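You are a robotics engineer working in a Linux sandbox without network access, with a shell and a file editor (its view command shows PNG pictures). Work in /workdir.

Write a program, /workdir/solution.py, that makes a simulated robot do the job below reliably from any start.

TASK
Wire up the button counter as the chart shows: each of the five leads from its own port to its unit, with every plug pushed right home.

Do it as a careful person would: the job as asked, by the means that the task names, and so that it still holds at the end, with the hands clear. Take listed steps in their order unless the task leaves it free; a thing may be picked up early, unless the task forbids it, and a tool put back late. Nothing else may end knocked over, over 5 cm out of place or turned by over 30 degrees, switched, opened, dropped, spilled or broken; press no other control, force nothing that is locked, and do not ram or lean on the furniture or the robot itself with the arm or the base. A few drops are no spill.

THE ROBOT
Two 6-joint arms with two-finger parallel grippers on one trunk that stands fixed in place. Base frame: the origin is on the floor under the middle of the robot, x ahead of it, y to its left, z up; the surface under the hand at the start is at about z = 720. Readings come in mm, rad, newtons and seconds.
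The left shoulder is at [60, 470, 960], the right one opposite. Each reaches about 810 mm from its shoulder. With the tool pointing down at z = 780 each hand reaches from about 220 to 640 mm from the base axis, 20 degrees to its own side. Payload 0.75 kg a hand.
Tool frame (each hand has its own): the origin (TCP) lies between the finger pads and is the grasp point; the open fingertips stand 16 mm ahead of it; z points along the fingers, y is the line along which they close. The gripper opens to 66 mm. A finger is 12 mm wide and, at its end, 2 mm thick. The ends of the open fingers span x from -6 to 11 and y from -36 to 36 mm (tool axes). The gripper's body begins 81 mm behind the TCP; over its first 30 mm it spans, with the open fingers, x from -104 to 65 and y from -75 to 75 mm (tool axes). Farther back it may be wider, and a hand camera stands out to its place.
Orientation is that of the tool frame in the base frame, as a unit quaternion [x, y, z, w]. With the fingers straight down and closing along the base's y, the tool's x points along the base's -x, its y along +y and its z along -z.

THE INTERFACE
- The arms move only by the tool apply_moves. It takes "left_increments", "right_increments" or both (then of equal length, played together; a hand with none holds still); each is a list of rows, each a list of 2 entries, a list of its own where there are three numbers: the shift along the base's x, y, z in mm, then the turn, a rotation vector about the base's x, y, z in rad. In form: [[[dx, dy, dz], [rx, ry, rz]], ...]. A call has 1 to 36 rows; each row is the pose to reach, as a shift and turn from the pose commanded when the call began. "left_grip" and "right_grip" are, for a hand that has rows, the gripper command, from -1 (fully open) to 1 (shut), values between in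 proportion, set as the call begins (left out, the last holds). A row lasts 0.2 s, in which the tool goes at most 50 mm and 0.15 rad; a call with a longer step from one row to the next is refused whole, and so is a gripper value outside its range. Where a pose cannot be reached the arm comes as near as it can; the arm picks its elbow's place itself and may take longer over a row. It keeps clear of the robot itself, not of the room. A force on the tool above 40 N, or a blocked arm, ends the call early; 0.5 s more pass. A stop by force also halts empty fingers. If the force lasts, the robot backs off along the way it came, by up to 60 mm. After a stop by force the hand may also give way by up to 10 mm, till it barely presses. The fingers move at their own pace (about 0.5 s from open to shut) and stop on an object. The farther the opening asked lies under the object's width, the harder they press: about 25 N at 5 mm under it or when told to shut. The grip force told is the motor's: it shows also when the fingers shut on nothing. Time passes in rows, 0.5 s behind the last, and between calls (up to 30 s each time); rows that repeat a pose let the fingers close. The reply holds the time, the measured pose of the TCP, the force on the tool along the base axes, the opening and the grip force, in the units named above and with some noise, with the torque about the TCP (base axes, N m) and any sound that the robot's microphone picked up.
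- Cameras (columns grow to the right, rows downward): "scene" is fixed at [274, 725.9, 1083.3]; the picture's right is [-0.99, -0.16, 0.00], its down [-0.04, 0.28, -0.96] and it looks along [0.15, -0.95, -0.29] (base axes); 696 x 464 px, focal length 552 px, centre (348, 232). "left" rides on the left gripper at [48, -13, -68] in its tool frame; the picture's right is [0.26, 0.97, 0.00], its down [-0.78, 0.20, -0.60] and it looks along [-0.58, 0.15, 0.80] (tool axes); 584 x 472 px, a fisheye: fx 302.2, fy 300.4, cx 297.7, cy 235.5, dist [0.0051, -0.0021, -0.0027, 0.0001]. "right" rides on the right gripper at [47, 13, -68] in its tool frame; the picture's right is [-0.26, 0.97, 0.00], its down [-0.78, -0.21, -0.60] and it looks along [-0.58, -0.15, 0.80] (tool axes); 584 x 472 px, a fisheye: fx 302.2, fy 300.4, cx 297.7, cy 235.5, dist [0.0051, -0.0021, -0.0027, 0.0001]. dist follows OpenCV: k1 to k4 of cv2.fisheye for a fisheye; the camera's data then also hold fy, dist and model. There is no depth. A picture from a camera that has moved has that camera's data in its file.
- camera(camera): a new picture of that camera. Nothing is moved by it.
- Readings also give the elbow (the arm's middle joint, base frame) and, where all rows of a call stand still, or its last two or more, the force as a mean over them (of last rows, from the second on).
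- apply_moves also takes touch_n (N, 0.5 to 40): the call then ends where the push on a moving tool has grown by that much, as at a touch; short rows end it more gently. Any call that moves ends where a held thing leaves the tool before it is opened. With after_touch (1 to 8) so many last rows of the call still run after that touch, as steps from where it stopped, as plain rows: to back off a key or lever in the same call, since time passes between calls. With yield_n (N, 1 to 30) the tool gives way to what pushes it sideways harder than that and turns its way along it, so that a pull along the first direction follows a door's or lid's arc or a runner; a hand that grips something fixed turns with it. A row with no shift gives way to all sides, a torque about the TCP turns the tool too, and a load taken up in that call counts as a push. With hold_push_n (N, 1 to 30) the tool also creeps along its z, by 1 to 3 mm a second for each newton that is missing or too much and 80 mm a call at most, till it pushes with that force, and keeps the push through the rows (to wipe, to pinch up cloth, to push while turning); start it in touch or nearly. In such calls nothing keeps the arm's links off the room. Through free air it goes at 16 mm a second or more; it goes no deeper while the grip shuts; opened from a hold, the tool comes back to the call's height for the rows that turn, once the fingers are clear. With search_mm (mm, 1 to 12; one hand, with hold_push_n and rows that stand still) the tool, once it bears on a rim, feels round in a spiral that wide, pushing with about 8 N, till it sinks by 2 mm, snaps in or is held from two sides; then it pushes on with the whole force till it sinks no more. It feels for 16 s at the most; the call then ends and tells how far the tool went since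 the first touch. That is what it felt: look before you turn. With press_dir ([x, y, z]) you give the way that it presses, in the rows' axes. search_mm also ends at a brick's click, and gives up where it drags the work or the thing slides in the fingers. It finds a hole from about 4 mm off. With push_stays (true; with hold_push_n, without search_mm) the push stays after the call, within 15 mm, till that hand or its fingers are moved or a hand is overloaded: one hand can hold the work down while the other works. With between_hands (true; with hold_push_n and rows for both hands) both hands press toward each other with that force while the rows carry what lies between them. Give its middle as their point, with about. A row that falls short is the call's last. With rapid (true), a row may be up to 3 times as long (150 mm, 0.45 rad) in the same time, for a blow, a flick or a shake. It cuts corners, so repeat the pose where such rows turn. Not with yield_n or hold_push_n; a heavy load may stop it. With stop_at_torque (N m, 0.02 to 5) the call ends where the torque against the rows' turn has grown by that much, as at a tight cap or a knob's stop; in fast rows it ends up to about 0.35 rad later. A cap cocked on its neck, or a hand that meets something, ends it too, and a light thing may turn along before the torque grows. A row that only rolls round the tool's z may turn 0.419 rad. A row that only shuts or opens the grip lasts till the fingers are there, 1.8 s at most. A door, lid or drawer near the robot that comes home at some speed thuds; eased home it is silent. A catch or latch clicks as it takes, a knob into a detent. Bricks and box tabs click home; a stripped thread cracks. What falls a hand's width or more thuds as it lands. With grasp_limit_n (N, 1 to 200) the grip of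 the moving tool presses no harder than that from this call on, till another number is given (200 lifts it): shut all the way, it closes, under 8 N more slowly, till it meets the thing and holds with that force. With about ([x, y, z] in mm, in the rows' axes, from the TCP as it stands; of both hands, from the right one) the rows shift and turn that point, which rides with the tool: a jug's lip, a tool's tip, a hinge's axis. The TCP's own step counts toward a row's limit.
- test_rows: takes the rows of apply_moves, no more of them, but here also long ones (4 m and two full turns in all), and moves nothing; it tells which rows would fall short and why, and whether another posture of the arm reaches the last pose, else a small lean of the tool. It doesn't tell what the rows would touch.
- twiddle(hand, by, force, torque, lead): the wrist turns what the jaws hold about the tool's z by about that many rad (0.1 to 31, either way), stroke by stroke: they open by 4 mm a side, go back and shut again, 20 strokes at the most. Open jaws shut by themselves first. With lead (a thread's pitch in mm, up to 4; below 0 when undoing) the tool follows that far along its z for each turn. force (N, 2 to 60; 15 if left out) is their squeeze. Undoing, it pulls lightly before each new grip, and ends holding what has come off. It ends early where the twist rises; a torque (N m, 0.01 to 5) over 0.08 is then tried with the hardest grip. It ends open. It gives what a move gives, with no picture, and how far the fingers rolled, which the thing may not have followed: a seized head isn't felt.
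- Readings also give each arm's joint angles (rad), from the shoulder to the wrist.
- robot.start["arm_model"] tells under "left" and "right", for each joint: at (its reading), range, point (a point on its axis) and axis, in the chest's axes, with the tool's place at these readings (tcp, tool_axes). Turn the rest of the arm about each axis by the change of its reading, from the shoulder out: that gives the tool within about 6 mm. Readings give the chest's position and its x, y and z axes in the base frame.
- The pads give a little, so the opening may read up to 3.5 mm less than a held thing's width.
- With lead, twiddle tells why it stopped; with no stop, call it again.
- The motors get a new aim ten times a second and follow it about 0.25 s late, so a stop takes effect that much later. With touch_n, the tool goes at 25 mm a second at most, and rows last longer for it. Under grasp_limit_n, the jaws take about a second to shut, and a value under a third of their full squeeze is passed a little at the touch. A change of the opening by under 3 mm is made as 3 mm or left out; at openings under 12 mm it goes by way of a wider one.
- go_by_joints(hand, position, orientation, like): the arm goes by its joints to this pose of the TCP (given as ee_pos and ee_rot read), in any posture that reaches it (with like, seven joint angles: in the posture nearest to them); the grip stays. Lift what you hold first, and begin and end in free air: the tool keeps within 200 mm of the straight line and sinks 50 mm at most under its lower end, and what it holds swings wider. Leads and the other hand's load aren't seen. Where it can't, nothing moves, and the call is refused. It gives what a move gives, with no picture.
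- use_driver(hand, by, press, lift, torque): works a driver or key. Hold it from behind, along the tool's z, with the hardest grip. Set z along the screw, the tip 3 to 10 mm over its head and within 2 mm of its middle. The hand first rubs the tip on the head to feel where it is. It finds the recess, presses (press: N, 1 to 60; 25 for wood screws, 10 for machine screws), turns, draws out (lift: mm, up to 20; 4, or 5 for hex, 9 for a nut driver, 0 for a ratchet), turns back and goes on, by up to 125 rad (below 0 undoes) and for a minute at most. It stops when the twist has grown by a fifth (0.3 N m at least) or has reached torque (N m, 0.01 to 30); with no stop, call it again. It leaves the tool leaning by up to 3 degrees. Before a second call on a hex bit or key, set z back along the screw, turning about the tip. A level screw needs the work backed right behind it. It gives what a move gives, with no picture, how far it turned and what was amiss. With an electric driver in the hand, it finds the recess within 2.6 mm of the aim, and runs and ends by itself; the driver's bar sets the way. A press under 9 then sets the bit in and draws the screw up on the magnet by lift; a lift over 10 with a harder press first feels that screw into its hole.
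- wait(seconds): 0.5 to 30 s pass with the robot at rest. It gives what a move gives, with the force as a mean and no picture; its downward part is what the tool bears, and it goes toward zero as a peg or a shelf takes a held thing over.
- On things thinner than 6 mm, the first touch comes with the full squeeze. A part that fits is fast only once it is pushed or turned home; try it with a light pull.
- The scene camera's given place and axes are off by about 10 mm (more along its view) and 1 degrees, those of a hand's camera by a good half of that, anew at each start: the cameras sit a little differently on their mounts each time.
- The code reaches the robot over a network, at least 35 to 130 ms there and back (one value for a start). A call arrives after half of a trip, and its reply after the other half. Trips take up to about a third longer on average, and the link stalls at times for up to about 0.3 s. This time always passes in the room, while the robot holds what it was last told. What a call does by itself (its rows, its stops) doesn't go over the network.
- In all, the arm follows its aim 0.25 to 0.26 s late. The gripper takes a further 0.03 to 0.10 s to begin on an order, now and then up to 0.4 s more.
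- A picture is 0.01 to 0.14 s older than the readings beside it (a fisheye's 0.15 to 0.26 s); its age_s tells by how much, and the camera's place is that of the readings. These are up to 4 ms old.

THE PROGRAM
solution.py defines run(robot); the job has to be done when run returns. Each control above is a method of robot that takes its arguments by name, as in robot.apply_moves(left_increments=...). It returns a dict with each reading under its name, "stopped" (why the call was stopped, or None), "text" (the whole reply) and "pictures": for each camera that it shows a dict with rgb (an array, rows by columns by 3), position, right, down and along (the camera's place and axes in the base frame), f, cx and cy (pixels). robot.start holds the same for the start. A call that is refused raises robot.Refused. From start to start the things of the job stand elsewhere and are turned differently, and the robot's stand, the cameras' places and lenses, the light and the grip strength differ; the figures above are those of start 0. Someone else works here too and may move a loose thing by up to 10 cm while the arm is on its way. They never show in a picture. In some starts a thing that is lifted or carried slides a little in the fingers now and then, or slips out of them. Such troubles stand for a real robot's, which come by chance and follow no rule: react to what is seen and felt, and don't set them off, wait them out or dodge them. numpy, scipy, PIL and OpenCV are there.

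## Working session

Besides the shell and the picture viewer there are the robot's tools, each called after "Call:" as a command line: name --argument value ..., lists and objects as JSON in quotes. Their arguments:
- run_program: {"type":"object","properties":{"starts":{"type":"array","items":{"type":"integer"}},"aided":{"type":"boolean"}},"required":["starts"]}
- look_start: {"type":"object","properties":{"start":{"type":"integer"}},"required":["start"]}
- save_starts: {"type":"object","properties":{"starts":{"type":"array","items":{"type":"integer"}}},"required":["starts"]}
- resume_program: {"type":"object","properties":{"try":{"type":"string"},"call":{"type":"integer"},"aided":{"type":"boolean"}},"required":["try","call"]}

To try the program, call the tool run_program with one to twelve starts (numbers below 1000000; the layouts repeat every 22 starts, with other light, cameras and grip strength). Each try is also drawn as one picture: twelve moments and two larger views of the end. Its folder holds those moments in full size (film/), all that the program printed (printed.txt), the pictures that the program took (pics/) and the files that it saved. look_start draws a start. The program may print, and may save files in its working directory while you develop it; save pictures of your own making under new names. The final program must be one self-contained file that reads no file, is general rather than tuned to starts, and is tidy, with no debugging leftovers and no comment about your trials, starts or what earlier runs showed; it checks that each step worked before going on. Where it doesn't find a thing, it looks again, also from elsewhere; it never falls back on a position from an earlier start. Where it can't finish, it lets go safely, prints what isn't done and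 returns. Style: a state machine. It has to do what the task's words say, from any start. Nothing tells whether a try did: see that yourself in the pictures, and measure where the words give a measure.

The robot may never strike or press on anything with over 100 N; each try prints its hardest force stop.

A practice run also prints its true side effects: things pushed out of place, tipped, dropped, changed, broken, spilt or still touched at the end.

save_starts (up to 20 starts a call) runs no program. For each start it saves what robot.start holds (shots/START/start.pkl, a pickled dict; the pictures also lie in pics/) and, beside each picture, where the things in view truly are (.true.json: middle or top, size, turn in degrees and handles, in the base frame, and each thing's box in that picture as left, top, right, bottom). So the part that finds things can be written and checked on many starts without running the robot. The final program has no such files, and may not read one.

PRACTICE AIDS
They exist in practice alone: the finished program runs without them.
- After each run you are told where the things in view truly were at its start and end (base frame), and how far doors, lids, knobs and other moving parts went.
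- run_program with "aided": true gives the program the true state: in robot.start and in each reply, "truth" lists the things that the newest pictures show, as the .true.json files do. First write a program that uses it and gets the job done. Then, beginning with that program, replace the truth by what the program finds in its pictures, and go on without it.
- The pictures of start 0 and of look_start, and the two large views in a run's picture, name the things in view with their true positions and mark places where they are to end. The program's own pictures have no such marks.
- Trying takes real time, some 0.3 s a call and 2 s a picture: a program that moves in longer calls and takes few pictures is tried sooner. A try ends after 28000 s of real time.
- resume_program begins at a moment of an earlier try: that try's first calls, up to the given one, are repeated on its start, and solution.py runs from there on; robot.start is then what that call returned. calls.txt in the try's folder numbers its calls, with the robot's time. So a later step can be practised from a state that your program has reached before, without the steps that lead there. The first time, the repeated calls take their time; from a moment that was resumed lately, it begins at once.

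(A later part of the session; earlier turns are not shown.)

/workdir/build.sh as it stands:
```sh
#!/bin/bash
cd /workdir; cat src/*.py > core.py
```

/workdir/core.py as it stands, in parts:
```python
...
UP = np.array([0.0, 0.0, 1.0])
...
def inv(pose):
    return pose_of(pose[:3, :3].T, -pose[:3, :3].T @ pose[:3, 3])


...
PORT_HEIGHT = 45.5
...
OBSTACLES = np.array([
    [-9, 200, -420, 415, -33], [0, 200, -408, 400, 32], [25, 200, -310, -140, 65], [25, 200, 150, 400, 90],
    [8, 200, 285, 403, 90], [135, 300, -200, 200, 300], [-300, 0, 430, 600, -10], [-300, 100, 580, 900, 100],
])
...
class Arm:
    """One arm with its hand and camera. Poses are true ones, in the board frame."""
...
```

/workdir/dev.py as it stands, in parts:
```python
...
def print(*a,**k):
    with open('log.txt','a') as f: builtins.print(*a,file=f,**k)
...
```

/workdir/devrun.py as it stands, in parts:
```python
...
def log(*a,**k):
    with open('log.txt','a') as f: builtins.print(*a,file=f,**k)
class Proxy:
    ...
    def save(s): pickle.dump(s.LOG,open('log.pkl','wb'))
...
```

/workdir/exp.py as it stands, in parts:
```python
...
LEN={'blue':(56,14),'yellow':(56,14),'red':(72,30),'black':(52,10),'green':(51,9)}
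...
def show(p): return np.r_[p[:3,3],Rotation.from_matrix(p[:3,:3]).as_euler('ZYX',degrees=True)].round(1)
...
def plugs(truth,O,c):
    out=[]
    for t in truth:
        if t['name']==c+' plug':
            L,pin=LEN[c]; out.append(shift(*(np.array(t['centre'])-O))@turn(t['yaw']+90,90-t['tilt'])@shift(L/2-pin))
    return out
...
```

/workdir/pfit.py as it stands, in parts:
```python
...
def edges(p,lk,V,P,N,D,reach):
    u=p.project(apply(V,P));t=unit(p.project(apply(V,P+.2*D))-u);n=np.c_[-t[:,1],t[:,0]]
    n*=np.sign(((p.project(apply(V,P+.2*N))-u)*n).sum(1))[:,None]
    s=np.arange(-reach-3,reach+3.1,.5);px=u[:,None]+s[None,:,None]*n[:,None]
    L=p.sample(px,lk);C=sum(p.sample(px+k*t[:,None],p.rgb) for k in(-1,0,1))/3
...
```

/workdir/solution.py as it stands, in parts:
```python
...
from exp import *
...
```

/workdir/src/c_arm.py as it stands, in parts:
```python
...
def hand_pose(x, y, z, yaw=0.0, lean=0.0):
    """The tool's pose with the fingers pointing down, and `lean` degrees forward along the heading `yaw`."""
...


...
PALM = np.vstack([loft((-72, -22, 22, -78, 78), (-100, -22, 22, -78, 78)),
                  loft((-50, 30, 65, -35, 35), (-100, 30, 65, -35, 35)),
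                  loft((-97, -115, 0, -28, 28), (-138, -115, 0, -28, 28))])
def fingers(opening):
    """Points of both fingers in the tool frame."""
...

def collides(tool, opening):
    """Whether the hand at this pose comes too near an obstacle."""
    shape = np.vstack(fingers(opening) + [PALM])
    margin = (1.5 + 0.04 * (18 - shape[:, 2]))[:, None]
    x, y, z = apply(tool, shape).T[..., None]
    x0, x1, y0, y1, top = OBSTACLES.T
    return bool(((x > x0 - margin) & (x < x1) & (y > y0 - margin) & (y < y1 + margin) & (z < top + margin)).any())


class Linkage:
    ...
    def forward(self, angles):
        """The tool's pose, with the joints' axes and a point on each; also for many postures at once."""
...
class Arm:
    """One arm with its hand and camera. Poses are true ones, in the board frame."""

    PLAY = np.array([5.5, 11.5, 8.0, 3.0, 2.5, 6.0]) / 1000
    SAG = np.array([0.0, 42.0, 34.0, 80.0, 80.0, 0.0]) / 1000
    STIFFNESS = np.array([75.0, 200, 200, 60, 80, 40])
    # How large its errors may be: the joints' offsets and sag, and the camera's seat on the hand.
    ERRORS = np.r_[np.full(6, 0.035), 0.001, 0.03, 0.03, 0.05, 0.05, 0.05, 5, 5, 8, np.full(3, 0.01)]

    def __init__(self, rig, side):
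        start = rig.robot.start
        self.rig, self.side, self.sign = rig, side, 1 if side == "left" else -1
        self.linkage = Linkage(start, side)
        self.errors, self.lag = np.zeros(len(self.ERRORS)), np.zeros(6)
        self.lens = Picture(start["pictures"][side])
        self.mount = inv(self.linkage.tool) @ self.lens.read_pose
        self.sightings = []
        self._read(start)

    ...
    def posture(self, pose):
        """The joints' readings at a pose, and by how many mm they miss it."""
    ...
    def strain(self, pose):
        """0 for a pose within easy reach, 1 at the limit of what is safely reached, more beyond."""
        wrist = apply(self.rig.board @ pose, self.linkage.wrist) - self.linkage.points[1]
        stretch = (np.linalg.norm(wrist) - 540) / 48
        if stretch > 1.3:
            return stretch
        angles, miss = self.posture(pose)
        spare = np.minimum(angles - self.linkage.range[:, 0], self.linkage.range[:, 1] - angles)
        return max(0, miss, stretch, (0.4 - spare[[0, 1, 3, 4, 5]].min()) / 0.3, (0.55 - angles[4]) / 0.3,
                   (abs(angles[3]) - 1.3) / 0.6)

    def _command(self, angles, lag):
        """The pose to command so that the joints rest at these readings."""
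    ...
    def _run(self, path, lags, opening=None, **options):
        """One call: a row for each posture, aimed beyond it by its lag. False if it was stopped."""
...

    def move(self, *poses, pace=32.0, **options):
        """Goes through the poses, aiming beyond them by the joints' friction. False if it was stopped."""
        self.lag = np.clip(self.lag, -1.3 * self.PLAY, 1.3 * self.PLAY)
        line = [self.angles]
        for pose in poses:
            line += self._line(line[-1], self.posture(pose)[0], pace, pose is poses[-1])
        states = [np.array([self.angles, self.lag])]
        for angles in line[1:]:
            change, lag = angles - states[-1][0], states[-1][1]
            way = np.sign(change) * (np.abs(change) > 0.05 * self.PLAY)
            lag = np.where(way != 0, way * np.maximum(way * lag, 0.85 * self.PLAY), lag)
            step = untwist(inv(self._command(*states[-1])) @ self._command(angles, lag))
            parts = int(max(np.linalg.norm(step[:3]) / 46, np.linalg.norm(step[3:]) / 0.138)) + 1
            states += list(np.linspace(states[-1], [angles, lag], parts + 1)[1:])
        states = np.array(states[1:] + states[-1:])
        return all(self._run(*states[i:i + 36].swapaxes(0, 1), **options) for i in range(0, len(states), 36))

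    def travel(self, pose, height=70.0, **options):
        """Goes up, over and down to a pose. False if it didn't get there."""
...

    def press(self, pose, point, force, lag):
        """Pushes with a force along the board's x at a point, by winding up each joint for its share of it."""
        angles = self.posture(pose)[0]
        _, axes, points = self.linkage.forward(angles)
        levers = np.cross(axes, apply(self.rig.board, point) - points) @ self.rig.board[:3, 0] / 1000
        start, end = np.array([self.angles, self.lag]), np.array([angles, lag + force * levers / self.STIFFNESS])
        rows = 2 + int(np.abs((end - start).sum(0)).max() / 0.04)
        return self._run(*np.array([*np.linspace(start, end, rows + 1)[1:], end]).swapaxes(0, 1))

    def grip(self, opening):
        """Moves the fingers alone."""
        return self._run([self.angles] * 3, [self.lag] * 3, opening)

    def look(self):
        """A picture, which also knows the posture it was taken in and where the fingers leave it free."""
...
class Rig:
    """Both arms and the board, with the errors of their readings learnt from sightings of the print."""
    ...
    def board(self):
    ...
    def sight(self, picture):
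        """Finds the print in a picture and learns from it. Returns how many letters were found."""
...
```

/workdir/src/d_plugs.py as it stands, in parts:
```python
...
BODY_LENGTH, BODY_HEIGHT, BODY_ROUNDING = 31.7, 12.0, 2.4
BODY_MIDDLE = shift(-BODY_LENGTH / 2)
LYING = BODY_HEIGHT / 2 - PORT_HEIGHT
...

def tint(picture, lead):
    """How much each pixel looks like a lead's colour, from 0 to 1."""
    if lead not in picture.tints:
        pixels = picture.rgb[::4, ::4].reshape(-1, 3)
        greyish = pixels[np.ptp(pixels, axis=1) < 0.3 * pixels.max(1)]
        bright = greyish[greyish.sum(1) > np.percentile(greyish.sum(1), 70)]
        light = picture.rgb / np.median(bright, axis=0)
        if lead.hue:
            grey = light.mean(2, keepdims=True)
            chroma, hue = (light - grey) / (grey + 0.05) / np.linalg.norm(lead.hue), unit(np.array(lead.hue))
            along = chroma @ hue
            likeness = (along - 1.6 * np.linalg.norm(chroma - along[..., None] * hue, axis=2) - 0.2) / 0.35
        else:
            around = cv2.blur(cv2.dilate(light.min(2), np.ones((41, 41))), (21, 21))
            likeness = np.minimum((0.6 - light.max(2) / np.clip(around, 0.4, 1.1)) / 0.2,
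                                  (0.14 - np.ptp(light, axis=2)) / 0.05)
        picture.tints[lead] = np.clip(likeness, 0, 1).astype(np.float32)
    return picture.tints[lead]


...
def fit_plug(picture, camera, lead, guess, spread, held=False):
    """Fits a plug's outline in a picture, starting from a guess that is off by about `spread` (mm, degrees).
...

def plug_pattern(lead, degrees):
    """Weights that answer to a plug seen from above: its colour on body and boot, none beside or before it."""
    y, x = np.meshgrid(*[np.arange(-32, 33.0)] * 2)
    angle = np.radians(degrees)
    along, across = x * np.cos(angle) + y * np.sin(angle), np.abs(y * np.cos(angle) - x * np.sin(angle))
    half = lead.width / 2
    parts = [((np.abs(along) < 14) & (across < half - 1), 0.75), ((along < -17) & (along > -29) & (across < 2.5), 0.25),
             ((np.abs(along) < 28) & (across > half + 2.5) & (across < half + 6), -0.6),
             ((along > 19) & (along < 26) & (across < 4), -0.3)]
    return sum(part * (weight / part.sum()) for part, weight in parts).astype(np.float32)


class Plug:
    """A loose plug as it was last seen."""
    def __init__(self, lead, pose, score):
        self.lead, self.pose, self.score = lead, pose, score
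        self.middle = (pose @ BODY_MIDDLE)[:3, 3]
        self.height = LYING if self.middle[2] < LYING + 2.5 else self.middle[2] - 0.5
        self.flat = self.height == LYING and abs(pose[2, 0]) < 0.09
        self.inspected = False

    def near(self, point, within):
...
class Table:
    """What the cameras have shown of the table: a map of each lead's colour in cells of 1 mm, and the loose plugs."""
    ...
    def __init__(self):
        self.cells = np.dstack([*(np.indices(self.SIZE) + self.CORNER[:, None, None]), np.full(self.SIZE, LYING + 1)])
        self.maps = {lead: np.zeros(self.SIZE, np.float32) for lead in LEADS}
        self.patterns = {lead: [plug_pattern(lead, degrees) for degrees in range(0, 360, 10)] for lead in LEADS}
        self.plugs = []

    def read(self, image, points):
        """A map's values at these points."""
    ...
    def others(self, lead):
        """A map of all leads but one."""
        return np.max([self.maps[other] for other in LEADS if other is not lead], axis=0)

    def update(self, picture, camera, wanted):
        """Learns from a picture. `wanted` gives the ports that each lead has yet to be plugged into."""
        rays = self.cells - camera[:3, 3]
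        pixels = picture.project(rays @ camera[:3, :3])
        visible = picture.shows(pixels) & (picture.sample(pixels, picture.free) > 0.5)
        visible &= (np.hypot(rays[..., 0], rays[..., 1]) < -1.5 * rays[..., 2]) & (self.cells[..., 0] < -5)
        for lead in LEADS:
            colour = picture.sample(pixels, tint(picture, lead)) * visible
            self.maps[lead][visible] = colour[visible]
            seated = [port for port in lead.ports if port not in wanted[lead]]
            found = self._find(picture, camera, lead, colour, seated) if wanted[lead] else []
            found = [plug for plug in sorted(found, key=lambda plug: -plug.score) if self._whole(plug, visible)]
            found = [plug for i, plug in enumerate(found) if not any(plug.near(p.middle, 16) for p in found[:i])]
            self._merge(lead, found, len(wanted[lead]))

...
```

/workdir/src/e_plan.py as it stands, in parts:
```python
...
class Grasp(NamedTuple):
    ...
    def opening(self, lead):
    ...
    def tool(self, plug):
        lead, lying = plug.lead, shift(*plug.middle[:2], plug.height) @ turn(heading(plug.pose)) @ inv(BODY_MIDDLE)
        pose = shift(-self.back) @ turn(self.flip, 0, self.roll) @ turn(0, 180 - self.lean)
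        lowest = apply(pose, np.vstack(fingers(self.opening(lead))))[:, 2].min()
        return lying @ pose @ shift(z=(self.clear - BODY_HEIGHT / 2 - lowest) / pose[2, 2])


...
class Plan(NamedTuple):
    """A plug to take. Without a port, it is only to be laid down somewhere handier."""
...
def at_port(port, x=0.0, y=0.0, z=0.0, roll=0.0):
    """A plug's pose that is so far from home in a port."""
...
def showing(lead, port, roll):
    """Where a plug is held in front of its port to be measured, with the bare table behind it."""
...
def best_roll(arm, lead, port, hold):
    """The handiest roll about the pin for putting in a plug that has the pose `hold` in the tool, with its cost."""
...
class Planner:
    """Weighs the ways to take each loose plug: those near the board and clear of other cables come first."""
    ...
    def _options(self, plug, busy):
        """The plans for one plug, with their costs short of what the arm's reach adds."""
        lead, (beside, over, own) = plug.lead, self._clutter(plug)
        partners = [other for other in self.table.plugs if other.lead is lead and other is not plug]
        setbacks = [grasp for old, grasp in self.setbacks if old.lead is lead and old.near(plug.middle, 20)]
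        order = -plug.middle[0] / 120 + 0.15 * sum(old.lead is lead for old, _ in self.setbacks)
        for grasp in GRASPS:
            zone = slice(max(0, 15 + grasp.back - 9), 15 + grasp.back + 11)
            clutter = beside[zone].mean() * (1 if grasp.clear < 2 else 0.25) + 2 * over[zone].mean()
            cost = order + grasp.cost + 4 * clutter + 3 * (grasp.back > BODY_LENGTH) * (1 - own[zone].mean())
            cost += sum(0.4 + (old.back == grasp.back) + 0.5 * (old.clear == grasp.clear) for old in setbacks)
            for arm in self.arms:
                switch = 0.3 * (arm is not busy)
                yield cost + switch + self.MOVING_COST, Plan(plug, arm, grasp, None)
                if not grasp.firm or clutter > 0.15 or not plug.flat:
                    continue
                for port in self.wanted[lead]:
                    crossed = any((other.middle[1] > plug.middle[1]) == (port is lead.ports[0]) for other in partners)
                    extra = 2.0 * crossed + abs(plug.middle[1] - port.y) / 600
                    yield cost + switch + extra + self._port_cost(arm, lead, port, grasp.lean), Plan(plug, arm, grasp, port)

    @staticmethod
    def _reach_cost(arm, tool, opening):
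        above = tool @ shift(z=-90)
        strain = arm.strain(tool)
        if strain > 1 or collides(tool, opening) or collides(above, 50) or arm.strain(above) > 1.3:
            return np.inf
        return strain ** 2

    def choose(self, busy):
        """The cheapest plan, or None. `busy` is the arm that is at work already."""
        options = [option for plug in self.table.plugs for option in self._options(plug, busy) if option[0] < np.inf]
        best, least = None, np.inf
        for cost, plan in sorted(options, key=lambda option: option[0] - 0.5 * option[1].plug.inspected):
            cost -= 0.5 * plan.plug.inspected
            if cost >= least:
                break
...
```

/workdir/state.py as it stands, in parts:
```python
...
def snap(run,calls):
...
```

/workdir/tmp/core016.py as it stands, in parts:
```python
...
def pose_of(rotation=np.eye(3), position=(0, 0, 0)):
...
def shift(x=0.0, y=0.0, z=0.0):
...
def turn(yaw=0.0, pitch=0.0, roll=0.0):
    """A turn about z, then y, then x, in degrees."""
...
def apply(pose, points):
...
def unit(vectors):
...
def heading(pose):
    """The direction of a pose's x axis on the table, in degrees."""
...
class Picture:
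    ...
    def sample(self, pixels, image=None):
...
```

View /workdir/tmp/pv.png

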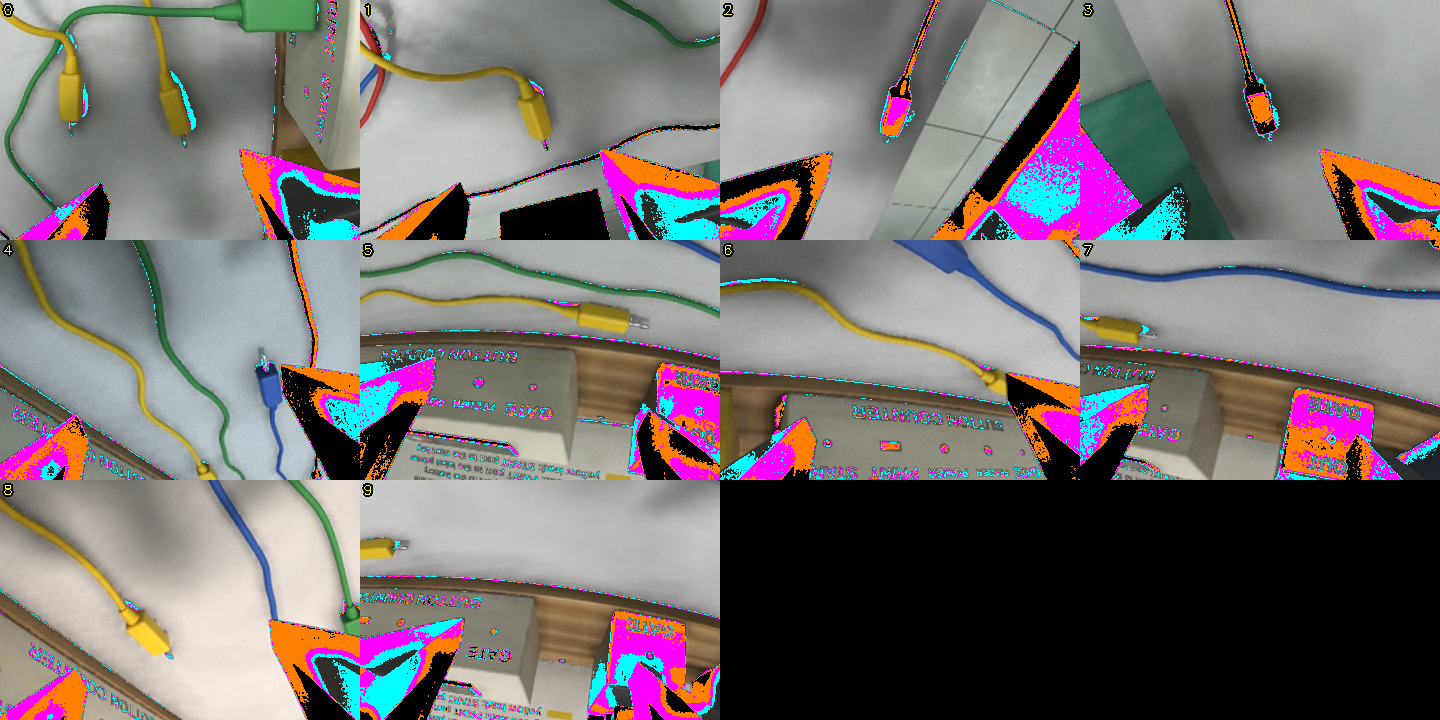

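```bash
cd /workdir && python3 - <<'E'
import re
def sub(path,old,new):
    s=open(path).read(); assert s.count(old)==1,(path,old,s.count(old)); open(path,'w').write(s.replace(old,new))
A='src/c_arm.py'
sub(A,'''def collides(tool, opening):
    """Whether the hand at this pose comes too near an obstacle."""
    shape = np.vstack(fingers(opening) + [PALM])
    margin = (1.5 + 0.04 * (18 - shape[:, 2]))[:, None]
    x, y, z = apply(tool, shape).T[..., None]
    x0, x1, y0, y1, top = OBSTACLES.T
''','''def collides(tool, opening, obstacles=OBSTACLES):
    """Whether the hand at this pose comes too near an obstacle."""
    shape = np.vstack(fingers(opening) + [PALM])
    margin = (1.5 + 0.04 * (18 - shape[:, 2]))[:, None]
    x, y, z = apply(tool, shape).T[..., None]
    x0, x1, y0, y1, top = obstacles.T
''')
sub(A,'''    STIFFNESS = np.array([75.0, 200, 200, 60, 80, 40])
''','''    STIFFNESS = np.array([75.0, 200, 200, 60, 80, 40])
    # A command that lies farther than this from the tool counts as a blocked arm.
    LONGEST_WINDUP = 79.0
    # The front (x) and top (z) of the robot's stand in the base frame, and what has to stay out of it.
    STAND, SHAPE = (180.0, 868.0), np.vstack(fingers(26) + [PALM])
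''')
sub(A,'''        self.errors, self.lag = np.zeros(len(self.ERRORS)), np.zeros(6)
''','''        self.errors, self.lag, self.slack = np.zeros(len(self.ERRORS)), np.zeros(6), np.zeros(6)
''')
sub(A,'''        angles, miss = self.posture(pose)
        spare =''','''        angles, miss = self.posture(pose)
        if (apply(self._command(angles, 0), self.SHAPE)[:, ::2] < self.STAND).all(1).any():
            return np.inf
        spare =''')
sub(A,'''    def move(self, *poses, pace=32.0, **options):''','''    def _drag(self, lag, change):
        """How far the joints trail their aim after a change of their angles, through friction."""
        way = np.sign(change) * (np.abs(change) > 0.05 * self.PLAY)
        return np.where(way != 0, way * np.maximum(way * lag, 0.85 * self.PLAY), lag)

    def move(self, *poses, pace=32.0, **options):''')
sub(A,'''            change, lag = angles - states[-1][0], states[-1][1]
            way = np.sign(change) * (np.abs(change) > 0.05 * self.PLAY)
            lag = np.where(way != 0, way * np.maximum(way * lag, 0.85 * self.PLAY), lag)
''','''            lag = self._drag(states[-1][1], angles - states[-1][0])
''')
sub(A,'''        return all(self._run(*states[i:i + 36].swapaxes(0, 1), **options) for i in range(0, len(states), 36))
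''','''        done = all(self._run(*states[i:i + 36].swapaxes(0, 1), **options) for i in range(0, len(states), 36))
        self.slack = np.clip(self.lag, -self.PLAY, self.PLAY)
        return done
''')
s=open(A).read(); a=s.index('    def press(self'); b=s.index('    def grip(self')
s=s[:a]+'''    def press(self, poses, point, force):
        """Goes through the poses, a row each, while it pushes with a force along the board's x at a point.

        The joints are soft, so each is wound up by what its share of that force bends it.
        """
        states = [np.array([self.angles, self.lag])]
        for pose in poses:
            angles = self.posture(pose)[0]
            _, axes, points = self.linkage.forward(angles)
            levers = np.cross(axes, apply(self.rig.board, point) - points) @ self.rig.board[:3, 0] / 1000
            give = levers / self.STIFFNESS
            softness = np.linalg.norm((self._command(angles, give) - self._command(angles, 0))[:3, 3])
            self.slack = self._drag(self.slack, angles - states[-1][0]) if force else np.zeros(6)
            state = np.array([angles, self.slack + give * min(force, self.LONGEST_WINDUP / softness)])
            parts = 1 + int(np.abs((state - states[-1]).sum(0)).max() / (0.04 if len(states) == 1 else 0.1))
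            states += list(np.linspace(states[-1], state, parts + 1)[1:])
        return self._run(*np.array(states[1:] + states[-1:]).swapaxes(0, 1))

'''+s[b:]
open(A,'w').write(s)

D='src/d_plugs.py'
sub(D,'''def tint(picture, lead):
    """How much each pixel looks like a lead's colour, from 0 to 1."""
    if lead not in picture.tints:''','''def tint(picture, lead, shade=0.6):
    """How much each pixel looks like a lead's colour, from 0 to 1. Black is darker than `shade` of what's around."""
    key = lead.hue or shade
    if key not in picture.tints:''')
sub(D,'''np.minimum((0.6 - light.max(2)''','''np.minimum((shade - light.max(2)''')
sub(D,'''        picture.tints[lead] = np.clip(likeness, 0, 1).astype(np.float32)
    return picture.tints[lead]''','''        picture.tints[key] = np.clip(likeness, 0, 1).astype(np.float32)
    return picture.tints[key]''')
sub(D,'''        self.maps = {lead: np.zeros(self.SIZE, np.float32) for lead in LEADS}
''','''        self.maps = {lead: np.zeros(self.SIZE, np.float32) for lead in LEADS}
        self.unshaded = {lead: np.zeros(self.SIZE, np.float32) for lead in LEADS}
''')
sub(D,'''        """A map of all leads but one."""
        return np.max([self.maps[other] for''','''        """A map of all leads but one, in which shadows don't pass for the black one."""
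        return np.max([self.unshaded[other] for''')
sub(D,'''            self.maps[lead][visible] = colour[visible]
''','''            self.maps[lead][visible] = colour[visible]
            self.unshaded[lead][visible] = picture.sample(pixels, tint(picture, lead, 0.44))[visible]
''')

P='src/e_plan.py'
sub(P,'''        order = -plug.middle[0] / 120 + 0.15 * sum(old.lead is lead for old, _ in self.setbacks)
''','''        distances = -np.array([plug.middle[0], partners[0].middle[0] if partners else 0])
        order = distances.min() / 32 + distances.max() / 100 + distances[0] / 200
        order += 0.2 * sum(old.lead is lead for old, _ in self.setbacks)
''')
sub(P,'''    @staticmethod
    def _reach_cost(arm, tool, opening):
        above = tool @ shift(z=-90)
        strain = arm.strain(tool)
        if strain > 1 or collides(tool, opening) or collides(above, 50) or arm.strain(above) > 1.3:
            return np.inf
        return strain ** 2
''','''    def _reach_cost(self, arm, tool, opening):
        seated = [[-BODY_LENGTH - 12, 0, port.y - 7, port.y + 7, 6]
                  for lead in LEADS for port in lead.ports if port not in self.wanted[lead]]
        obstacles, above = np.vstack([OBSTACLES, *seated]), tool @ shift(z=-90)
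        if collides(tool, opening, obstacles) or collides(above, 50):
            return np.inf
        strain = arm.strain(tool)
        return np.inf if strain > 1 or arm.strain(above) > 1.3 else strain ** 2
''')
E
cat > src/f_job.py <<'E'


# ---------------------------------------------------------------- the job

# Poses of the hands (x, y, z, yaw, lean): for learning the arms' errors from the print, and for overlooking the table.
TOURS = {
    "right": [(-110, -40, 60, 0, 42), (-90, -60, 40, 75, 25), (-90, -150, 60, 5, 35),
              (-80, -40, 40, -45, 25), (-70, -10, 25, 10, 35), (-70, -270, 60, -10, 25)],
    "left": [(-110, 130, 60, -15, 42), (-90, 110, 40, -65, 25), (-80, 200, 70, -5, 38),
             (-80, 160, 40, 25, 30), (-70, 100, 25, -10, 38), (-70, 300, 60, -10, 35)],
}
OVERLOOKS = [(x, y, 210, 0, lean) for y in (-330, -60, 230) for x, lean in ((-150, 10), (-240, 0))]

# Where a pin is aimed, try after try, in steps of what its socket forgives.
AIMS = [(0, 0), (0, 0), (0, 1), (0, -1), (1, 0), (-1, 0), (0.7, 1.7), (-0.7, -1.7), (-0.7, 1.7), (0.7, -1.7)]

# How a plug is worked in, row by row, as a lift and a roll (degrees): a round one is twisted, a keyed one rocked.
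TWIST = [(-1, 4), (-1, 7), (0, 3), (1, -4), (1, -7), (0, -3), (0, 0)]
ROCK = [(-2, 0), (-2, 0), (2, 0), (2, 0), (-2, 0), (-2, 0), (2, 0), (2, 0), (0, 0)]
STILL = [(0, 0)] * 2


class Seating:
    """A plug that is in a port: the arm and the hand's attitude that put it there, and how far it stands out."""

    def __init__(self, plan, hold, roll):
        self.plan, self.hold, self.roll = plan, hold, roll
        self.gap, self.home, self.checked, self.pushes = 0.0, False, False, 0


class Job:
    """The state machine. Each state is a method that returns the next one."""

    MOST_GRASPS, MOST_STEPS, MOST_BLIND_SURVEYS, MOST_PUSHES = 70, 1500, 5, 7
    HARDEST_PUSH = 25.0

    def __init__(self, robot):
        self.rig, self.table = Rig(robot), Table()
        self.wanted = {lead: list(lead.ports) for lead in LEADS}
        self.planner = Planner(self.rig.arms, self.table, self.wanted)
        self.arm, self.plan, self.hold, self.roll = self.rig.arms[1], None, None, 0
        self.focus, self.seatings, self.snapped = np.array([-150, -60]), {}, False
        self.grasps = self.blind_surveys = self.misses = 0

    def run(self):
        state = self.calibrate
        for _ in range(self.MOST_STEPS):
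            try:
                state = state()
            except self.rig.robot.Refused as refusal:
                print("A call was refused:", refusal)
                state = self.recover
            if state is None:
                break
        self.finish()

    # -- helpers

    @property
    def lead(self):
        return self.plan.plug.lead

    def park(self):
        self.arm.travel(hand_pose(-220, 70 + 400 * self.arm.sign, 170, 0, 5), opening=66)

    def use(self, arm):
        """One arm works at a time, while the other waits at its own side."""
        if arm is not self.arm:
            self.park()
            self.arm = arm
        return arm

    def look_at_table(self):
        picture = self.arm.look()
        self.table.update(picture, self.arm.camera(picture), self.wanted)
        return picture

    def holding(self):
        return self.arm.width > 2.5

    def forget(self, lead):
        """A lead has been moved: its plugs have to be found again, and the others looked at before they are taken."""
        self.table.plugs = [plug for plug in self.table.plugs if plug.lead is not lead]
        for plug in self.table.plugs:
            plug.inspected = False

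    def let_go(self):
        """Opens the fingers a little and draws them off along their length."""
        self.arm.grip(max(self.arm.width, self.lead.width) + 10)
        self.arm.move(self.arm.pose @ shift(z=-60))

    def setback(self):
        self.planner.setbacks.append((self.plan.plug, self.plan.grasp))

    def tip(self):
        """Where the held plug's tip is: how deep in the port, and how far (y, z) aside of its middle."""
        return apply(self.arm.pose @ self.hold, [self.lead.pin, 0, 0]) - [0, self.plan.port.y, 0]

    def tool_at(self, depth, y=0.0, z=0.0, roll=0.0):
        """The tool's pose that puts the held plug's tip there."""
        return at_port(self.plan.port, depth - self.lead.pin, y, z, self.roll + roll) @ inv(self.hold)

    def press(self, force, motion, aim=(0, 0)):
        """Pushes the held plug on, and listens for its snap. Returns how deep it is."""
        depth = max(self.tip()[0], 0) + 1
        poses = [self.tool_at(depth, aim[0], aim[1] + lift, roll) for lift, roll in motion]
        self.arm.press(poses, [0, self.plan.port.y, 0], force)
        self.snapped |= bool(self.arm.reply.get("heard")) and self.tip()[0] > self.lead.pin - 5
        return self.tip()[0]

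    def ease_off(self):
        self.arm.press([self.arm.pose], [0, self.plan.port.y, 0], 0)

    def gap(self):
        """How far the plug stands out of its port in a new picture, or None if none is seen there."""
        lead, picture = self.lead, self.arm.look()
        self.rig.sight(picture)
        camera = self.arm.camera(picture)
        guesses = [at_port(self.plan.port, -x, roll=self.roll + roll)
                   for x in range(0, lead.pin, 5) for roll in ((0,) if lead.keyed else (0, 45))]
        pose, share = max((fit_plug(picture, camera, lead, guess, [3, 1, 0.7, 9, 2, 2]) for guess in guesses),
                          key=lambda fit: fit[1])
        return -pose[0, 3] if share > 0.4 else None

    # -- states

    def calibrate(self):
        """Each hand looks at the units' print from several sides, and again from elsewhere if it sees too little."""
        for arm in self.rig.arms:
            self.use(arm)
            for offset in (shift(), shift(-25, -20 * arm.sign, 15), shift(-10, 30 * arm.sign, 30)):
                if len(arm.sightings) < 5:
                    for view in TOURS[arm.side]:
                        arm.travel(offset @ hand_pose(*view), height=0, opening=66)
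                        self.rig.sight(arm.look())
            if len(arm.sightings) < 5:
                print("The counter and its units were not found.")
                return None
        self.focus = np.array([-150, 230])
        return self.survey

    def survey(self):
        """Overlooks the table till all loose plugs are known. Each fruitless survey looks from other places."""
        offset = shift(0, 45 * (-1) ** self.blind_surveys, -60) if self.blind_surveys else shift()
        yaw = 25 * ((self.blind_surveys + 1) // 2) * (-1) ** self.blind_surveys
        for x, y, z, _, lean in sorted(OVERLOOKS, key=lambda view: np.hypot(*(view[:2] - self.focus))):
            if len(self.table.plugs) == sum(map(len, self.wanted.values())):
                break
            self.use(self.rig.arms[int(y > 100)]).travel(offset @ hand_pose(x, y, z, yaw, lean), opening=66)
            self.look_at_table()
        return self.choose

    def choose(self):
        if not any(self.wanted.values()) or self.grasps >= self.MOST_GRASPS:
            return self.check
        self.plan = self.planner.choose(self.arm)
        if self.plan is None:
            self.blind_surveys += 1
            self.table.plugs = []
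            return self.survey if self.blind_surveys <= self.MOST_BLIND_SURVEYS else self.check
        return self.grasp if self.plan.plug.inspected else self.inspect

    def inspect(self):
        """Looks at the chosen plug from above: is it still there, and what lies around it?"""
        plug, arm, grasp, _ = self.plan
        self.table.plugs.remove(plug)
        self.focus = plug.middle[:2]
        if self.use(arm).travel(grasp.tool(plug) @ shift(z=-90), opening=50):
            self.rig.sight(self.look_at_table())
        for seen in self.table.plugs:
            if seen.lead is plug.lead and seen.near(plug.middle, 25):
                seen.inspected = True
                return self.choose
        self.setback()
        return self.survey

    def grasp(self):
        """Comes down on the plug, with a last look on the way, and checks what the fingers have got."""
        plug, arm, grasp, port = self.plan
        lead, tool = plug.lead, grasp.tool(plug)
        self.grasps += 1
        self.focus, plug.inspected = plug.middle[:2], False
        self.use(arm).travel(tool @ shift(z=-90), opening=grasp.opening(lead))
        arm.move(tool @ shift(z=-35))
        picture = arm.look()
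        pose, share = fit_plug(picture, arm.camera(picture), lead, plug.pose, [2, 2, 1.5, 6, 3, 4])
        if share < 0.35:
            self.setback()
            arm.move(tool @ shift(z=-90))
            return self.choose
        plug = Plug(lead, pose, plug.score)
        tool = grasp.tool(plug)
        for height in (22, 10, 0):
            arm.move(tool @ shift(z=-height))
        if arm.pose[2, 3] - tool[2, 3] > 1:
            arm.move(shift(z=-0.5) @ tool)
        above = arm.pose[2, 3] - tool[2, 3]
        if above < 7:
            arm.grip(0)
        widths = (BODY_HEIGHT - 2, np.hypot(lead.width, BODY_HEIGHT)) if grasp.back < BODY_LENGTH else (2.5, 10)
        if not widths[0] < arm.width < widths[1]:
            self.setback()
            self.let_go()
            return self.choose
        self.hold = self.square(inv(arm.pose) @ plug.lying, grasp)
        firm = above < 3 and (abs(arm.width + 1 - lead.width) < 1.2 or not lead.keyed)
        self.plan = Plan(plug, arm, grasp, port if firm else None)
        self.forget(lead)
        backward = -pose[:3, 0] * [1, 1, 0]
        arm.move(shift(z=8) @ tool, shift(*(30 * backward + 25 * UP)) @ tool, shift(*(40 * backward + 90 * UP)) @ tool)
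        self.misses = 0
        return self.present if self.plan.port else self.set_down

    @staticmethod
    def square(hold, grasp):
        """A plug's pose in the tool once the pads have centred it and turned it flat against them."""
        middle, side = (hold @ BODY_MIDDLE)[:3, 3] * [1, 0, 1], np.array([0, -1 if grasp.flip else 1, 0])
        along = unit(hold[:3, 0] * [1, 0, 1])
        return pose_of(np.array([along, side, np.cross(along, side)]).T, middle) @ inv(BODY_MIDDLE)

    def present(self):
        """Holds the plug in front of its port and measures how it sits in the fingers."""
        arm, lead, port = self.arm, self.lead, self.plan.port
        cost, self.roll = best_roll(arm, lead, port, self.hold)
        if cost == np.inf or self.misses == len(AIMS):
            return self.set_down
        arm.travel(showing(lead, port, self.roll) @ inv(self.hold), height=0 if self.misses else 60)
        if not self.holding():
            return self.recover
        hold, share = fit_held(arm.look(), lead, self.hold)
        pads = apply(inv(hold), [3, 0, 14])
        if share < 0.3 or not -26 < pads[0] < -10 or pads[2] > 4:
            return self.set_down
        self.hold = hold
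        return self.enter

    def enter(self):
        """Brings the pin up to the socket and feels with a light push whether it goes in."""
        arm, lead = self.arm, self.lead
        forgiven = 1.2 if lead.keyed else 2.0
        aim = np.array(AIMS[self.misses]) * forgiven
        target = aim.astype(float)
        arm.move(self.tool_at(-45, target[0], target[1] + 5), self.tool_at(-24, *target))
        self.rig.sight(arm.look())
        for again in range(4):
            for depth in (-24, -13, -3)[not again:]:
                arm.move(self.tool_at(depth, *target))
            miss = self.tip()[1:] - aim
            if np.linalg.norm(miss) < forgiven / 2 or not self.holding():
                break
            target -= 0.7 * miss
        if not self.holding():
            return self.recover
        self.snapped = False
        for force, motion, least in ((4, STILL, -np.inf), (7, STILL, -np.inf), (8, STILL if lead.keyed else TWIST, 1.7),
                                     (11, ROCK if lead.keyed else TWIST, 2.5), (14, ROCK if lead.keyed else TWIST, 3.5)):
            depth = self.press(force, motion, aim)
            if depth > 4.5:
                return self.push
            if depth < least:
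                break
        else:
            return self.push
        self.ease_off()
        arm.move(shift(-20) @ arm.pose)
        self.misses += 1
        return self.present

    def push(self):
        """Works the plug in, harder whenever it stalls, till it snaps home; one more push then beds it."""
        motion, depth, force, stalls = ROCK if self.lead.keyed else TWIST, self.tip()[0], 10.0, 0
        while not self.snapped and stalls < 3 and depth < self.lead.pin + 4 and self.holding():
            gain = self.press(force, motion) - depth
            depth += gain
            if gain < 1.5 and not self.snapped:
                stalls += force == self.HARDEST_PUSH and gain < 0.7
                force = min(force + 3, self.HARDEST_PUSH)
        if self.snapped:
            self.press(force, motion)
        return self.release

    def release(self):
        """Eases off, lets go and looks whether the plug is home."""
        arm, lead, port = self.arm, self.lead, self.plan.port
        self.ease_off()
        if port in self.wanted[lead]:
            self.wanted[lead].remove(port)
            self.seatings[port] = Seating(self.plan, self.hold, self.roll)
        seating, felt = self.seatings[port], max(0, lead.pin - self.tip()[0])
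        self.let_go()
        arm.move(shift(-5, 0, 5) @ arm.pose, opening=50)
        gap = self.gap()
        seating.gap, seating.pushes = felt if gap is None else gap, seating.pushes + 1
        seating.home = seating.gap < 1.5 or gap is None if self.snapped else seating.gap < 0.8 and seating.pushes > 1
        self.focus, self.blind_surveys = np.array([-150, np.mean([other.y for other in lead.ports])]), 0
        return self.survey if seating.home or seating.pushes >= self.MOST_PUSHES - 2 else self.reseat

    def reseat(self):
        """Takes hold of a plug that may stand out of its port, to push it again."""
        seating = self.seatings[self.plan.port]
        lean = np.degrees(np.arcsin(seating.hold[2, 0]))
        self.hold, self.snapped = inv(shift(-17) @ turn(0, 180 - lean) @ shift(z=-13)), False
        arm, tool = self.use(self.plan.arm), self.tool_at(self.lead.pin - seating.gap)
        arm.travel(tool @ shift(z=-50), opening=self.lead.width + 12)
        for height in (25, 12, 0):
            arm.move(tool @ shift(z=-height))
        arm.grip(0)
        if arm.width > BODY_HEIGHT - 2:
            return self.push
        self.wanted[self.lead].append(self.plan.port)
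        del self.seatings[self.plan.port]
        return self.recover

    def set_down(self):
        """Lays the held plug on a clear part of the table, to be taken anew."""
        plug, arm, _, _ = self.plan
        if not self.holding():
            return self.recover
        place = self.planner.place(self.plan, self.hold)
        place = plug.pose if place is None else place
        tool = place @ inv(self.hold)
        tool = shift(z=max(1, 1 - PORT_HEIGHT - apply(tool, np.vstack(fingers(30)))[:, 2].min())) @ tool
        arm.travel(shift(z=25) @ tool, height=40)
        arm.move(tool)
        self.setback()
        self.let_go()
        arm.move(tool @ shift(z=-90), opening=50)
        self.look_at_table()
        self.focus = place[:2, 3]
        return self.survey

    def recover(self):
        """After a plug was lost from the fingers: gets clear and seeks it."""
        self.focus = self.arm.pose[:2, 3]
        self.arm.grip(max(self.arm.width + 8, 26))
        self.arm.move(shift(z=max(0, 70 - self.arm.pose[2, 3])) @ self.arm.pose)
        if self.plan:
            self.setback()
            self.forget(self.lead)
        return self.survey

    def check(self):
        """Looks at every port once more, since a plug may have been pulled; in doubt it is pushed again."""
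        for port, seating in sorted(self.seatings.items(), key=lambda item: (item[1].plan.arm.sign, item[0].y)):
            if seating.checked:
                continue
            seating.checked, self.plan, self.roll = True, seating.plan, seating.roll
            view = shift(-5, 0, 5) @ at_port(port, roll=seating.roll) @ inv(seating.hold) @ shift(z=-60)
            self.use(seating.plan.arm).travel(view, height=40, opening=50)
            gap = self.gap()
            seating.home, seating.gap = gap is not None and gap < 1.5, gap or 0.0
            if not seating.home:
                return self.reseat
        return None

    def finish(self):
        if self.plan and 2.5 < self.arm.width < self.lead.width + 5:
            self.set_down()
        self.park()
        missing = [f"{lead.colour} lead at {port.name}" for lead in LEADS for port in lead.ports
                   if port not in self.seatings or not self.seatings[port].home]
        print("Not pushed home: " + ", ".join(missing) if missing else "All five leads are plugged in.")


def run(robot):
    Job(robot).run()
E
python3 - <<'E'
def sub(path,old,new):
    s=open(path).read(); assert s.count(old)==1,(path,old,s.count(old)); open(path,'w').write(s.replace(old,new))
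D='/workdir/src/d_plugs.py'
sub(D,'''def plug_pattern(lead, degrees):''','''def fit_held(picture, lead, hold):
    """Fits a plug that is in the fingers, flat or by its edges. Returns its pose in the tool and the share seen.

    The pose's roll is given as if it lay flat against the pads, since a round pin goes in either way.
    """
    arm, fits = picture.arm, []
    for roll in (0,) if arm.width < lead.width else (-35, 35):
        guess, give = hold @ turn(0, 0, roll), 12 if roll else 1
        pose, share = fit_plug(picture, arm.seat, lead, guess, [0.7, 1.2, 0.7, give, 3, 1], held=True)
        if np.linalg.norm((inv(hold @ BODY_MIDDLE) @ pose @ BODY_MIDDLE)[[0, 2], 3]) > 1.5:
            pose, share = fit_plug(picture, arm.seat, lead, pose, [2, 1, 2, give, 6, 1], held=True)
        fits.append((pose @ turn(0, 0, np.degrees(np.arctan2(pose[1, 2], pose[1, 1]))), share))
    return max(fits, key=lambda fit: fit[1])


def plug_pattern(lead, degrees):''')
sub(D,'''        self.height = LYING if self.middle[2] < LYING + 2.5 else self.middle[2] - 0.5
        self.flat = self.height == LYING and abs(pose[2, 0]) < 0.09
''','''        height = LYING if self.middle[2] < LYING + 3 else self.middle[2] - 0.5
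        self.lying = shift(*self.middle[:2], height) @ turn(heading(pose)) @ inv(BODY_MIDDLE)
        self.flat = height == LYING and abs(pose[2, 0]) < 0.1
''')
P='/workdir/src/e_plan.py'
sub(P,'''        lead, lying = plug.lead, shift(*plug.middle[:2], plug.height) @ turn(heading(plug.pose)) @ inv(BODY_MIDDLE)
''','')
sub(P,'''fingers(self.opening(lead))))[:, 2].min()
        return lying @ pose''','''fingers(self.opening(plug.lead))))[:, 2].min()
        return plug.lying @ pose''')
E
./build.sh; python3 -c "import core"
```

```text
(no output)
```

```bash
cd /workdir && sed -i 's/MOST_GRASPS, MOST_STEPS, MOST_BLIND_SURVEYS, MOST_PUSHES = 70, 1500, 5, 7/MOST_GRASPS, MOST_STEPS, MOST_BLIND_SURVEYS, MOST_PUSHES = 70, 1500, 5, 5/; s/self.MOST_PUSHES - 2/self.MOST_PUSHES/' src/f_job.py && ./build.sh && cat > devsol.py <<'E'
"""development wrapper: runs core.Job with logging against the truth (when aided)"""
import sys; sys.path.insert(0,'/workdir')
import core
from exp import *
from core import *
def run(robot,Base=Job,job=None):
    r=Proxy(robot); t0=time.process_time(); w0=time.time()
    class J(Base):
        def O(s):
            b=s.rig.board[:3,3]; return np.array([496.7+50*round((b[0]-497)/50),50*round(b[1]/50),765.5])
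        def true(s,lead,P):
            L,pin=LEN[lead.colour]; c=apply(P,[pin-L/2,0,0])
            T=[(np.array(t['centre'])-s.O(),t['yaw']+90,90-t['tilt']) for t in r.truth if t['name']==lead.colour+' plug']
            return c,(min(T,key=lambda t:np.linalg.norm(t[0]-c)) if T else (c*np.nan,np.nan,np.nan))
        def err(s,lead,P):
            c,(m,yaw,pitch)=s.true(lead,P); d=show(P)
            return np.r_[c-m,(d[3]-yaw+180)%360-180,d[4]-pitch].round(1)
        def held(s): return s.err(s.lead,s.arm.pose@s.hold)
        def press(s,force,motion,*a):
            out=super().press(force,motion,*a)
            log('      F %d%s'%(force,'s' if motion is STILL else 'w'),s.tip().round(1),'err',s.held(),s.arm.force,s.arm.reply.get('heard') or '',(s.arm.reply['stopped'] or '')[30:60]); return out
        def gap(s):
            g=super().gap(); log('      gap',s.plan.port.name,g if g is None else round(g,1),'true',s.err(s.lead,at_port(s.plan.port))); return g
    def wrap(name):
        f=getattr(Base,name)
        def g(s,*a):
            n=r.n; out=f(s,*a); p=s.plan; x=''
            if name=='calibrate': x=(s.rig.board[:3,3],[len(a.sightings) for a in s.rig.arms],float(np.median(s.rig.misfit).round(2)))
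            if name=='survey': x=' '.join('%s(%d,%d,%d)%s'%(g.lead.colour[:3],*g.middle[:2],heading(g.pose),'!' if np.abs(s.err(g.lead,g.pose)[:3]).max()>8 else '') for g in s.table.plugs)
            if name=='choose' and p and any(s.wanted.values()): x='%s %s %.2f %s %s %s %s'%(p.plug.lead.colour,show(p.plug.pose).round().astype(int).tolist(),p.plug.score,p.arm.side,tuple(p.grasp),p.port and p.port.name,s.err(p.plug.lead,p.plug.pose).tolist())
            if name in('grasp','present') and s.hold is not None and s.arm.squeeze>5: x='w %.1f/%d err %s roll %d pads %s'%(s.arm.width,s.arm.squeeze,s.held(),s.roll,apply(inv(s.hold),[3,0,14]).round(1))
            log('%4d %-8s'%(n,name),'->',getattr(out,'__name__',None),x); return out
        g.__name__=name; setattr(J,name,g)
    for name in 'calibrate survey choose inspect grasp present enter push release reseat set_down recover check'.split(): wrap(name)
    j=J(r); run0=Arm._run; held0=core.fit_held; grip0=Arm.grip
    def _run(a,path,lags,*x,**k):
        ok=run0(a,path,lags,*x,**k); miss=np.linalg.norm((a.linkage.forward(path[-1])[0]-a.linkage.forward(a.angles)[0])[:3,3])
        reach=[l for l in a.reply['text'].split('\n') if 'out of reach' in l]
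        if not ok or miss>9 or a.reply.get('heard') or reach: log('      call',r.n,'miss %.1f'%miss,show(a.pose)[:3],a.force,a.reply.get('heard') or '',(a.reply['stopped'] or '')[:80],reach[0][-90:] if reach else '')
        return ok
    def held(*a):
        h=held0(*a); log('      held share %.2f'%h[1],'moved',show(inv(a[2])@h[0])); return h
    def grip(a,o):
        ok=grip0(a,o)
        if o==0: log('      shut',a.width,a.squeeze)
        return ok
    Arm._run=_run; core.fit_held=held; Arm.grip=grip
    try: j.run()
    except Exception: log(traceback.format_exc())
    Arm._run=run0; core.fit_held=held0; Arm.grip=grip0
    log('END calls',r.n,'cpu %.0f wall %.0f'%(time.process_time()-t0,time.time()-w0),'grasps',j.grasps,'missing',[p.name for l in LEADS for p in l.ports if p not in j.seatings or not j.seatings[p].home]); r.save()
E
echo "import sys; sys.path.insert(0,'/workdir')
from devsol import run" > solution.py; ls runs/016_start17; du -sh runs; df -h /workdir | tail -1
```

```text
calls.txt
film
film.png
log.pkl
log.txt
pics
printed.txt
solution.py
1.2G	runs
/dev/vda        252G  3.3G   78G   5% /
```

Call:
run_program --starts '[17,3]' --aided true

```text
start 17: the program ran to its end; ended at 685 s after 418 calls; force stops 0; side effects: none; picture: runs/023_start17/film.png
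truly, at the start (base frame, mm): blue lead middle [380.0, 24.0, 722.0]; blue plug middle [380.0, 210.0, 726.0], turned 0.0 degrees; blue plug middle [380.0, -162.0, 726.0], turned 180.0 degrees; red lead middle [305.0, -79.0, 722.0]; red plug middle [319.0, 195.0, 726.0], turned -3.0 degrees; red plug middle [291.0, -353.0, 726.0], turned 177.0 degrees; black lead middle [239.0, -76.0, 722.0]; black plug middle [223.0, 227.0, 726.0], turned 3.0 degrees; black plug middle [255.0, -379.0, 726.0], turned -177.0 degrees; green lead middle [369.0, -238.0, 722.0]; green plug middle [366.0, 6.0, 726.0], turned 1.0 degrees; green plug middle [372.0, -481.0, 726.0], turned -179.0 degrees; yellow lead middle [443.0, -84.0, 722.0]; yellow plug middle [462.0, 91.0, 726.0], turned -6.0 degrees; yellow plug middle [423.0, -259.0, 726.0], turned 174.0 degrees
truly, at the end (base frame, mm): blue lead middle [385.0, 83.0, 745.0]; blue plug middle [483.0, 145.0, 766.0], turned -90.0 degrees; blue plug middle [483.0, 30.0, 766.0], turned -90.0 degrees; red lead middle [364.0, 144.0, 740.0]; red plug middle [491.0, 295.0, 766.0], turned -90.0 degrees; red plug middle [491.0, -10.0, 766.0], turned -90.0 degrees; black lead middle [352.0, -237.0, 738.0]; black plug middle [481.0, -50.0, 766.0], turned -91.0 degrees; black plug middle [481.0, -425.0, 766.0], turned -90.0 degrees; green lead middle [367.0, -199.0, 739.0]; green plug middle [480.0, -90.0, 767.0], turned -90.0 degrees; green plug middle [480.0, -318.0, 766.0], turned -90.0 degrees; yellow lead middle [388.0, -170.0, 747.0]; yellow plug middle [483.0, -218.0, 766.0], turned -90.0 degrees; new sieve middle [337.0, 440.0, 733.0], turned -90.0 degrees; red sieve middle [407.0, 650.0, 822.0], turned -90.0 degrees
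All five leads are plugged in.

start 3: the program ran to its end; ended at 717 s after 439 calls; force stops 0; side effects: none; picture: runs/023_start3/film.png
truly, at the start (base frame, mm): blue lead middle [423.0, -44.0, 722.0]; blue plug middle [422.0, 142.0, 726.0], turned 0.0 degrees; blue plug middle [424.0, -230.0, 726.0], turned -180.0 degrees; red lead middle [345.0, -2.0, 722.0]; red plug middle [323.0, 271.0, 726.0], turned 5.0 degrees; red plug middle [367.0, -276.0, 726.0], turned -175.0 degrees; black lead middle [307.0, -248.0, 722.0]; black plug middle [292.0, 55.0, 726.0], turned 3.0 degrees; black plug middle [323.0, -551.0, 726.0], turned -177.0 degrees; green lead middle [405.0, -291.0, 722.0]; green plug middle [375.0, -49.0, 726.0], turned 7.0 degrees; green plug middle [435.0, -532.0, 726.0], turned -173.0 degrees; yellow lead middle [497.0, -290.0, 722.0]; yellow plug middle [499.0, -114.0, 726.0], turned -1.0 degrees; yellow plug middle [495.0, -466.0, 726.0], turned 179.0 degrees; new sieve middle [387.0, 390.0, 733.0], turned -90.0 degrees
truly, at the end (base frame, mm): blue lead middle [435.0, 38.0, 745.0]; blue plug middle [533.0, 95.0, 766.0], turned -90.0 degrees; blue plug middle [533.0, -20.0, 766.0], turned -90.0 degrees; red lead middle [414.0, 95.0, 740.0]; red plug middle [541.0, 245.0, 766.0], turned -90.0 degrees; red plug middle [541.0, -60.0, 766.0], turned -90.0 degrees; black lead middle [402.0, -287.0, 739.0]; black plug middle [531.0, -100.0, 766.0], turned -90.0 degrees; black plug middle [531.0, -475.0, 766.0], turned -90.0 degrees; green lead middle [431.0, -205.0, 747.0]; green plug middle [529.0, -138.0, 767.0], turned -95.0 degrees; green plug middle [529.0, -367.0, 766.0], turned -94.0 degrees; yellow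 lead middle [438.0, -223.0, 745.0]; yellow plug middle [533.0, -180.0, 766.0], turned -90.0 degrees; yellow plug middle [533.0, -268.0, 766.0], turned -90.0 degrees; new sieve middle [387.0, 390.0, 733.0], turned -90.0 degrees
All five leads are plugged in.
```

```bash
cd /workdir; for d in $(ls -d runs/* | tail -2); do echo $d; tail -1 $d/log.txt; done
```

```text
runs/023_start17
END calls 418 cpu 43 wall 847 grasps 11 missing []
runs/023_start3
END calls 439 cpu 47 wall 868 grasps 13 missing []
```

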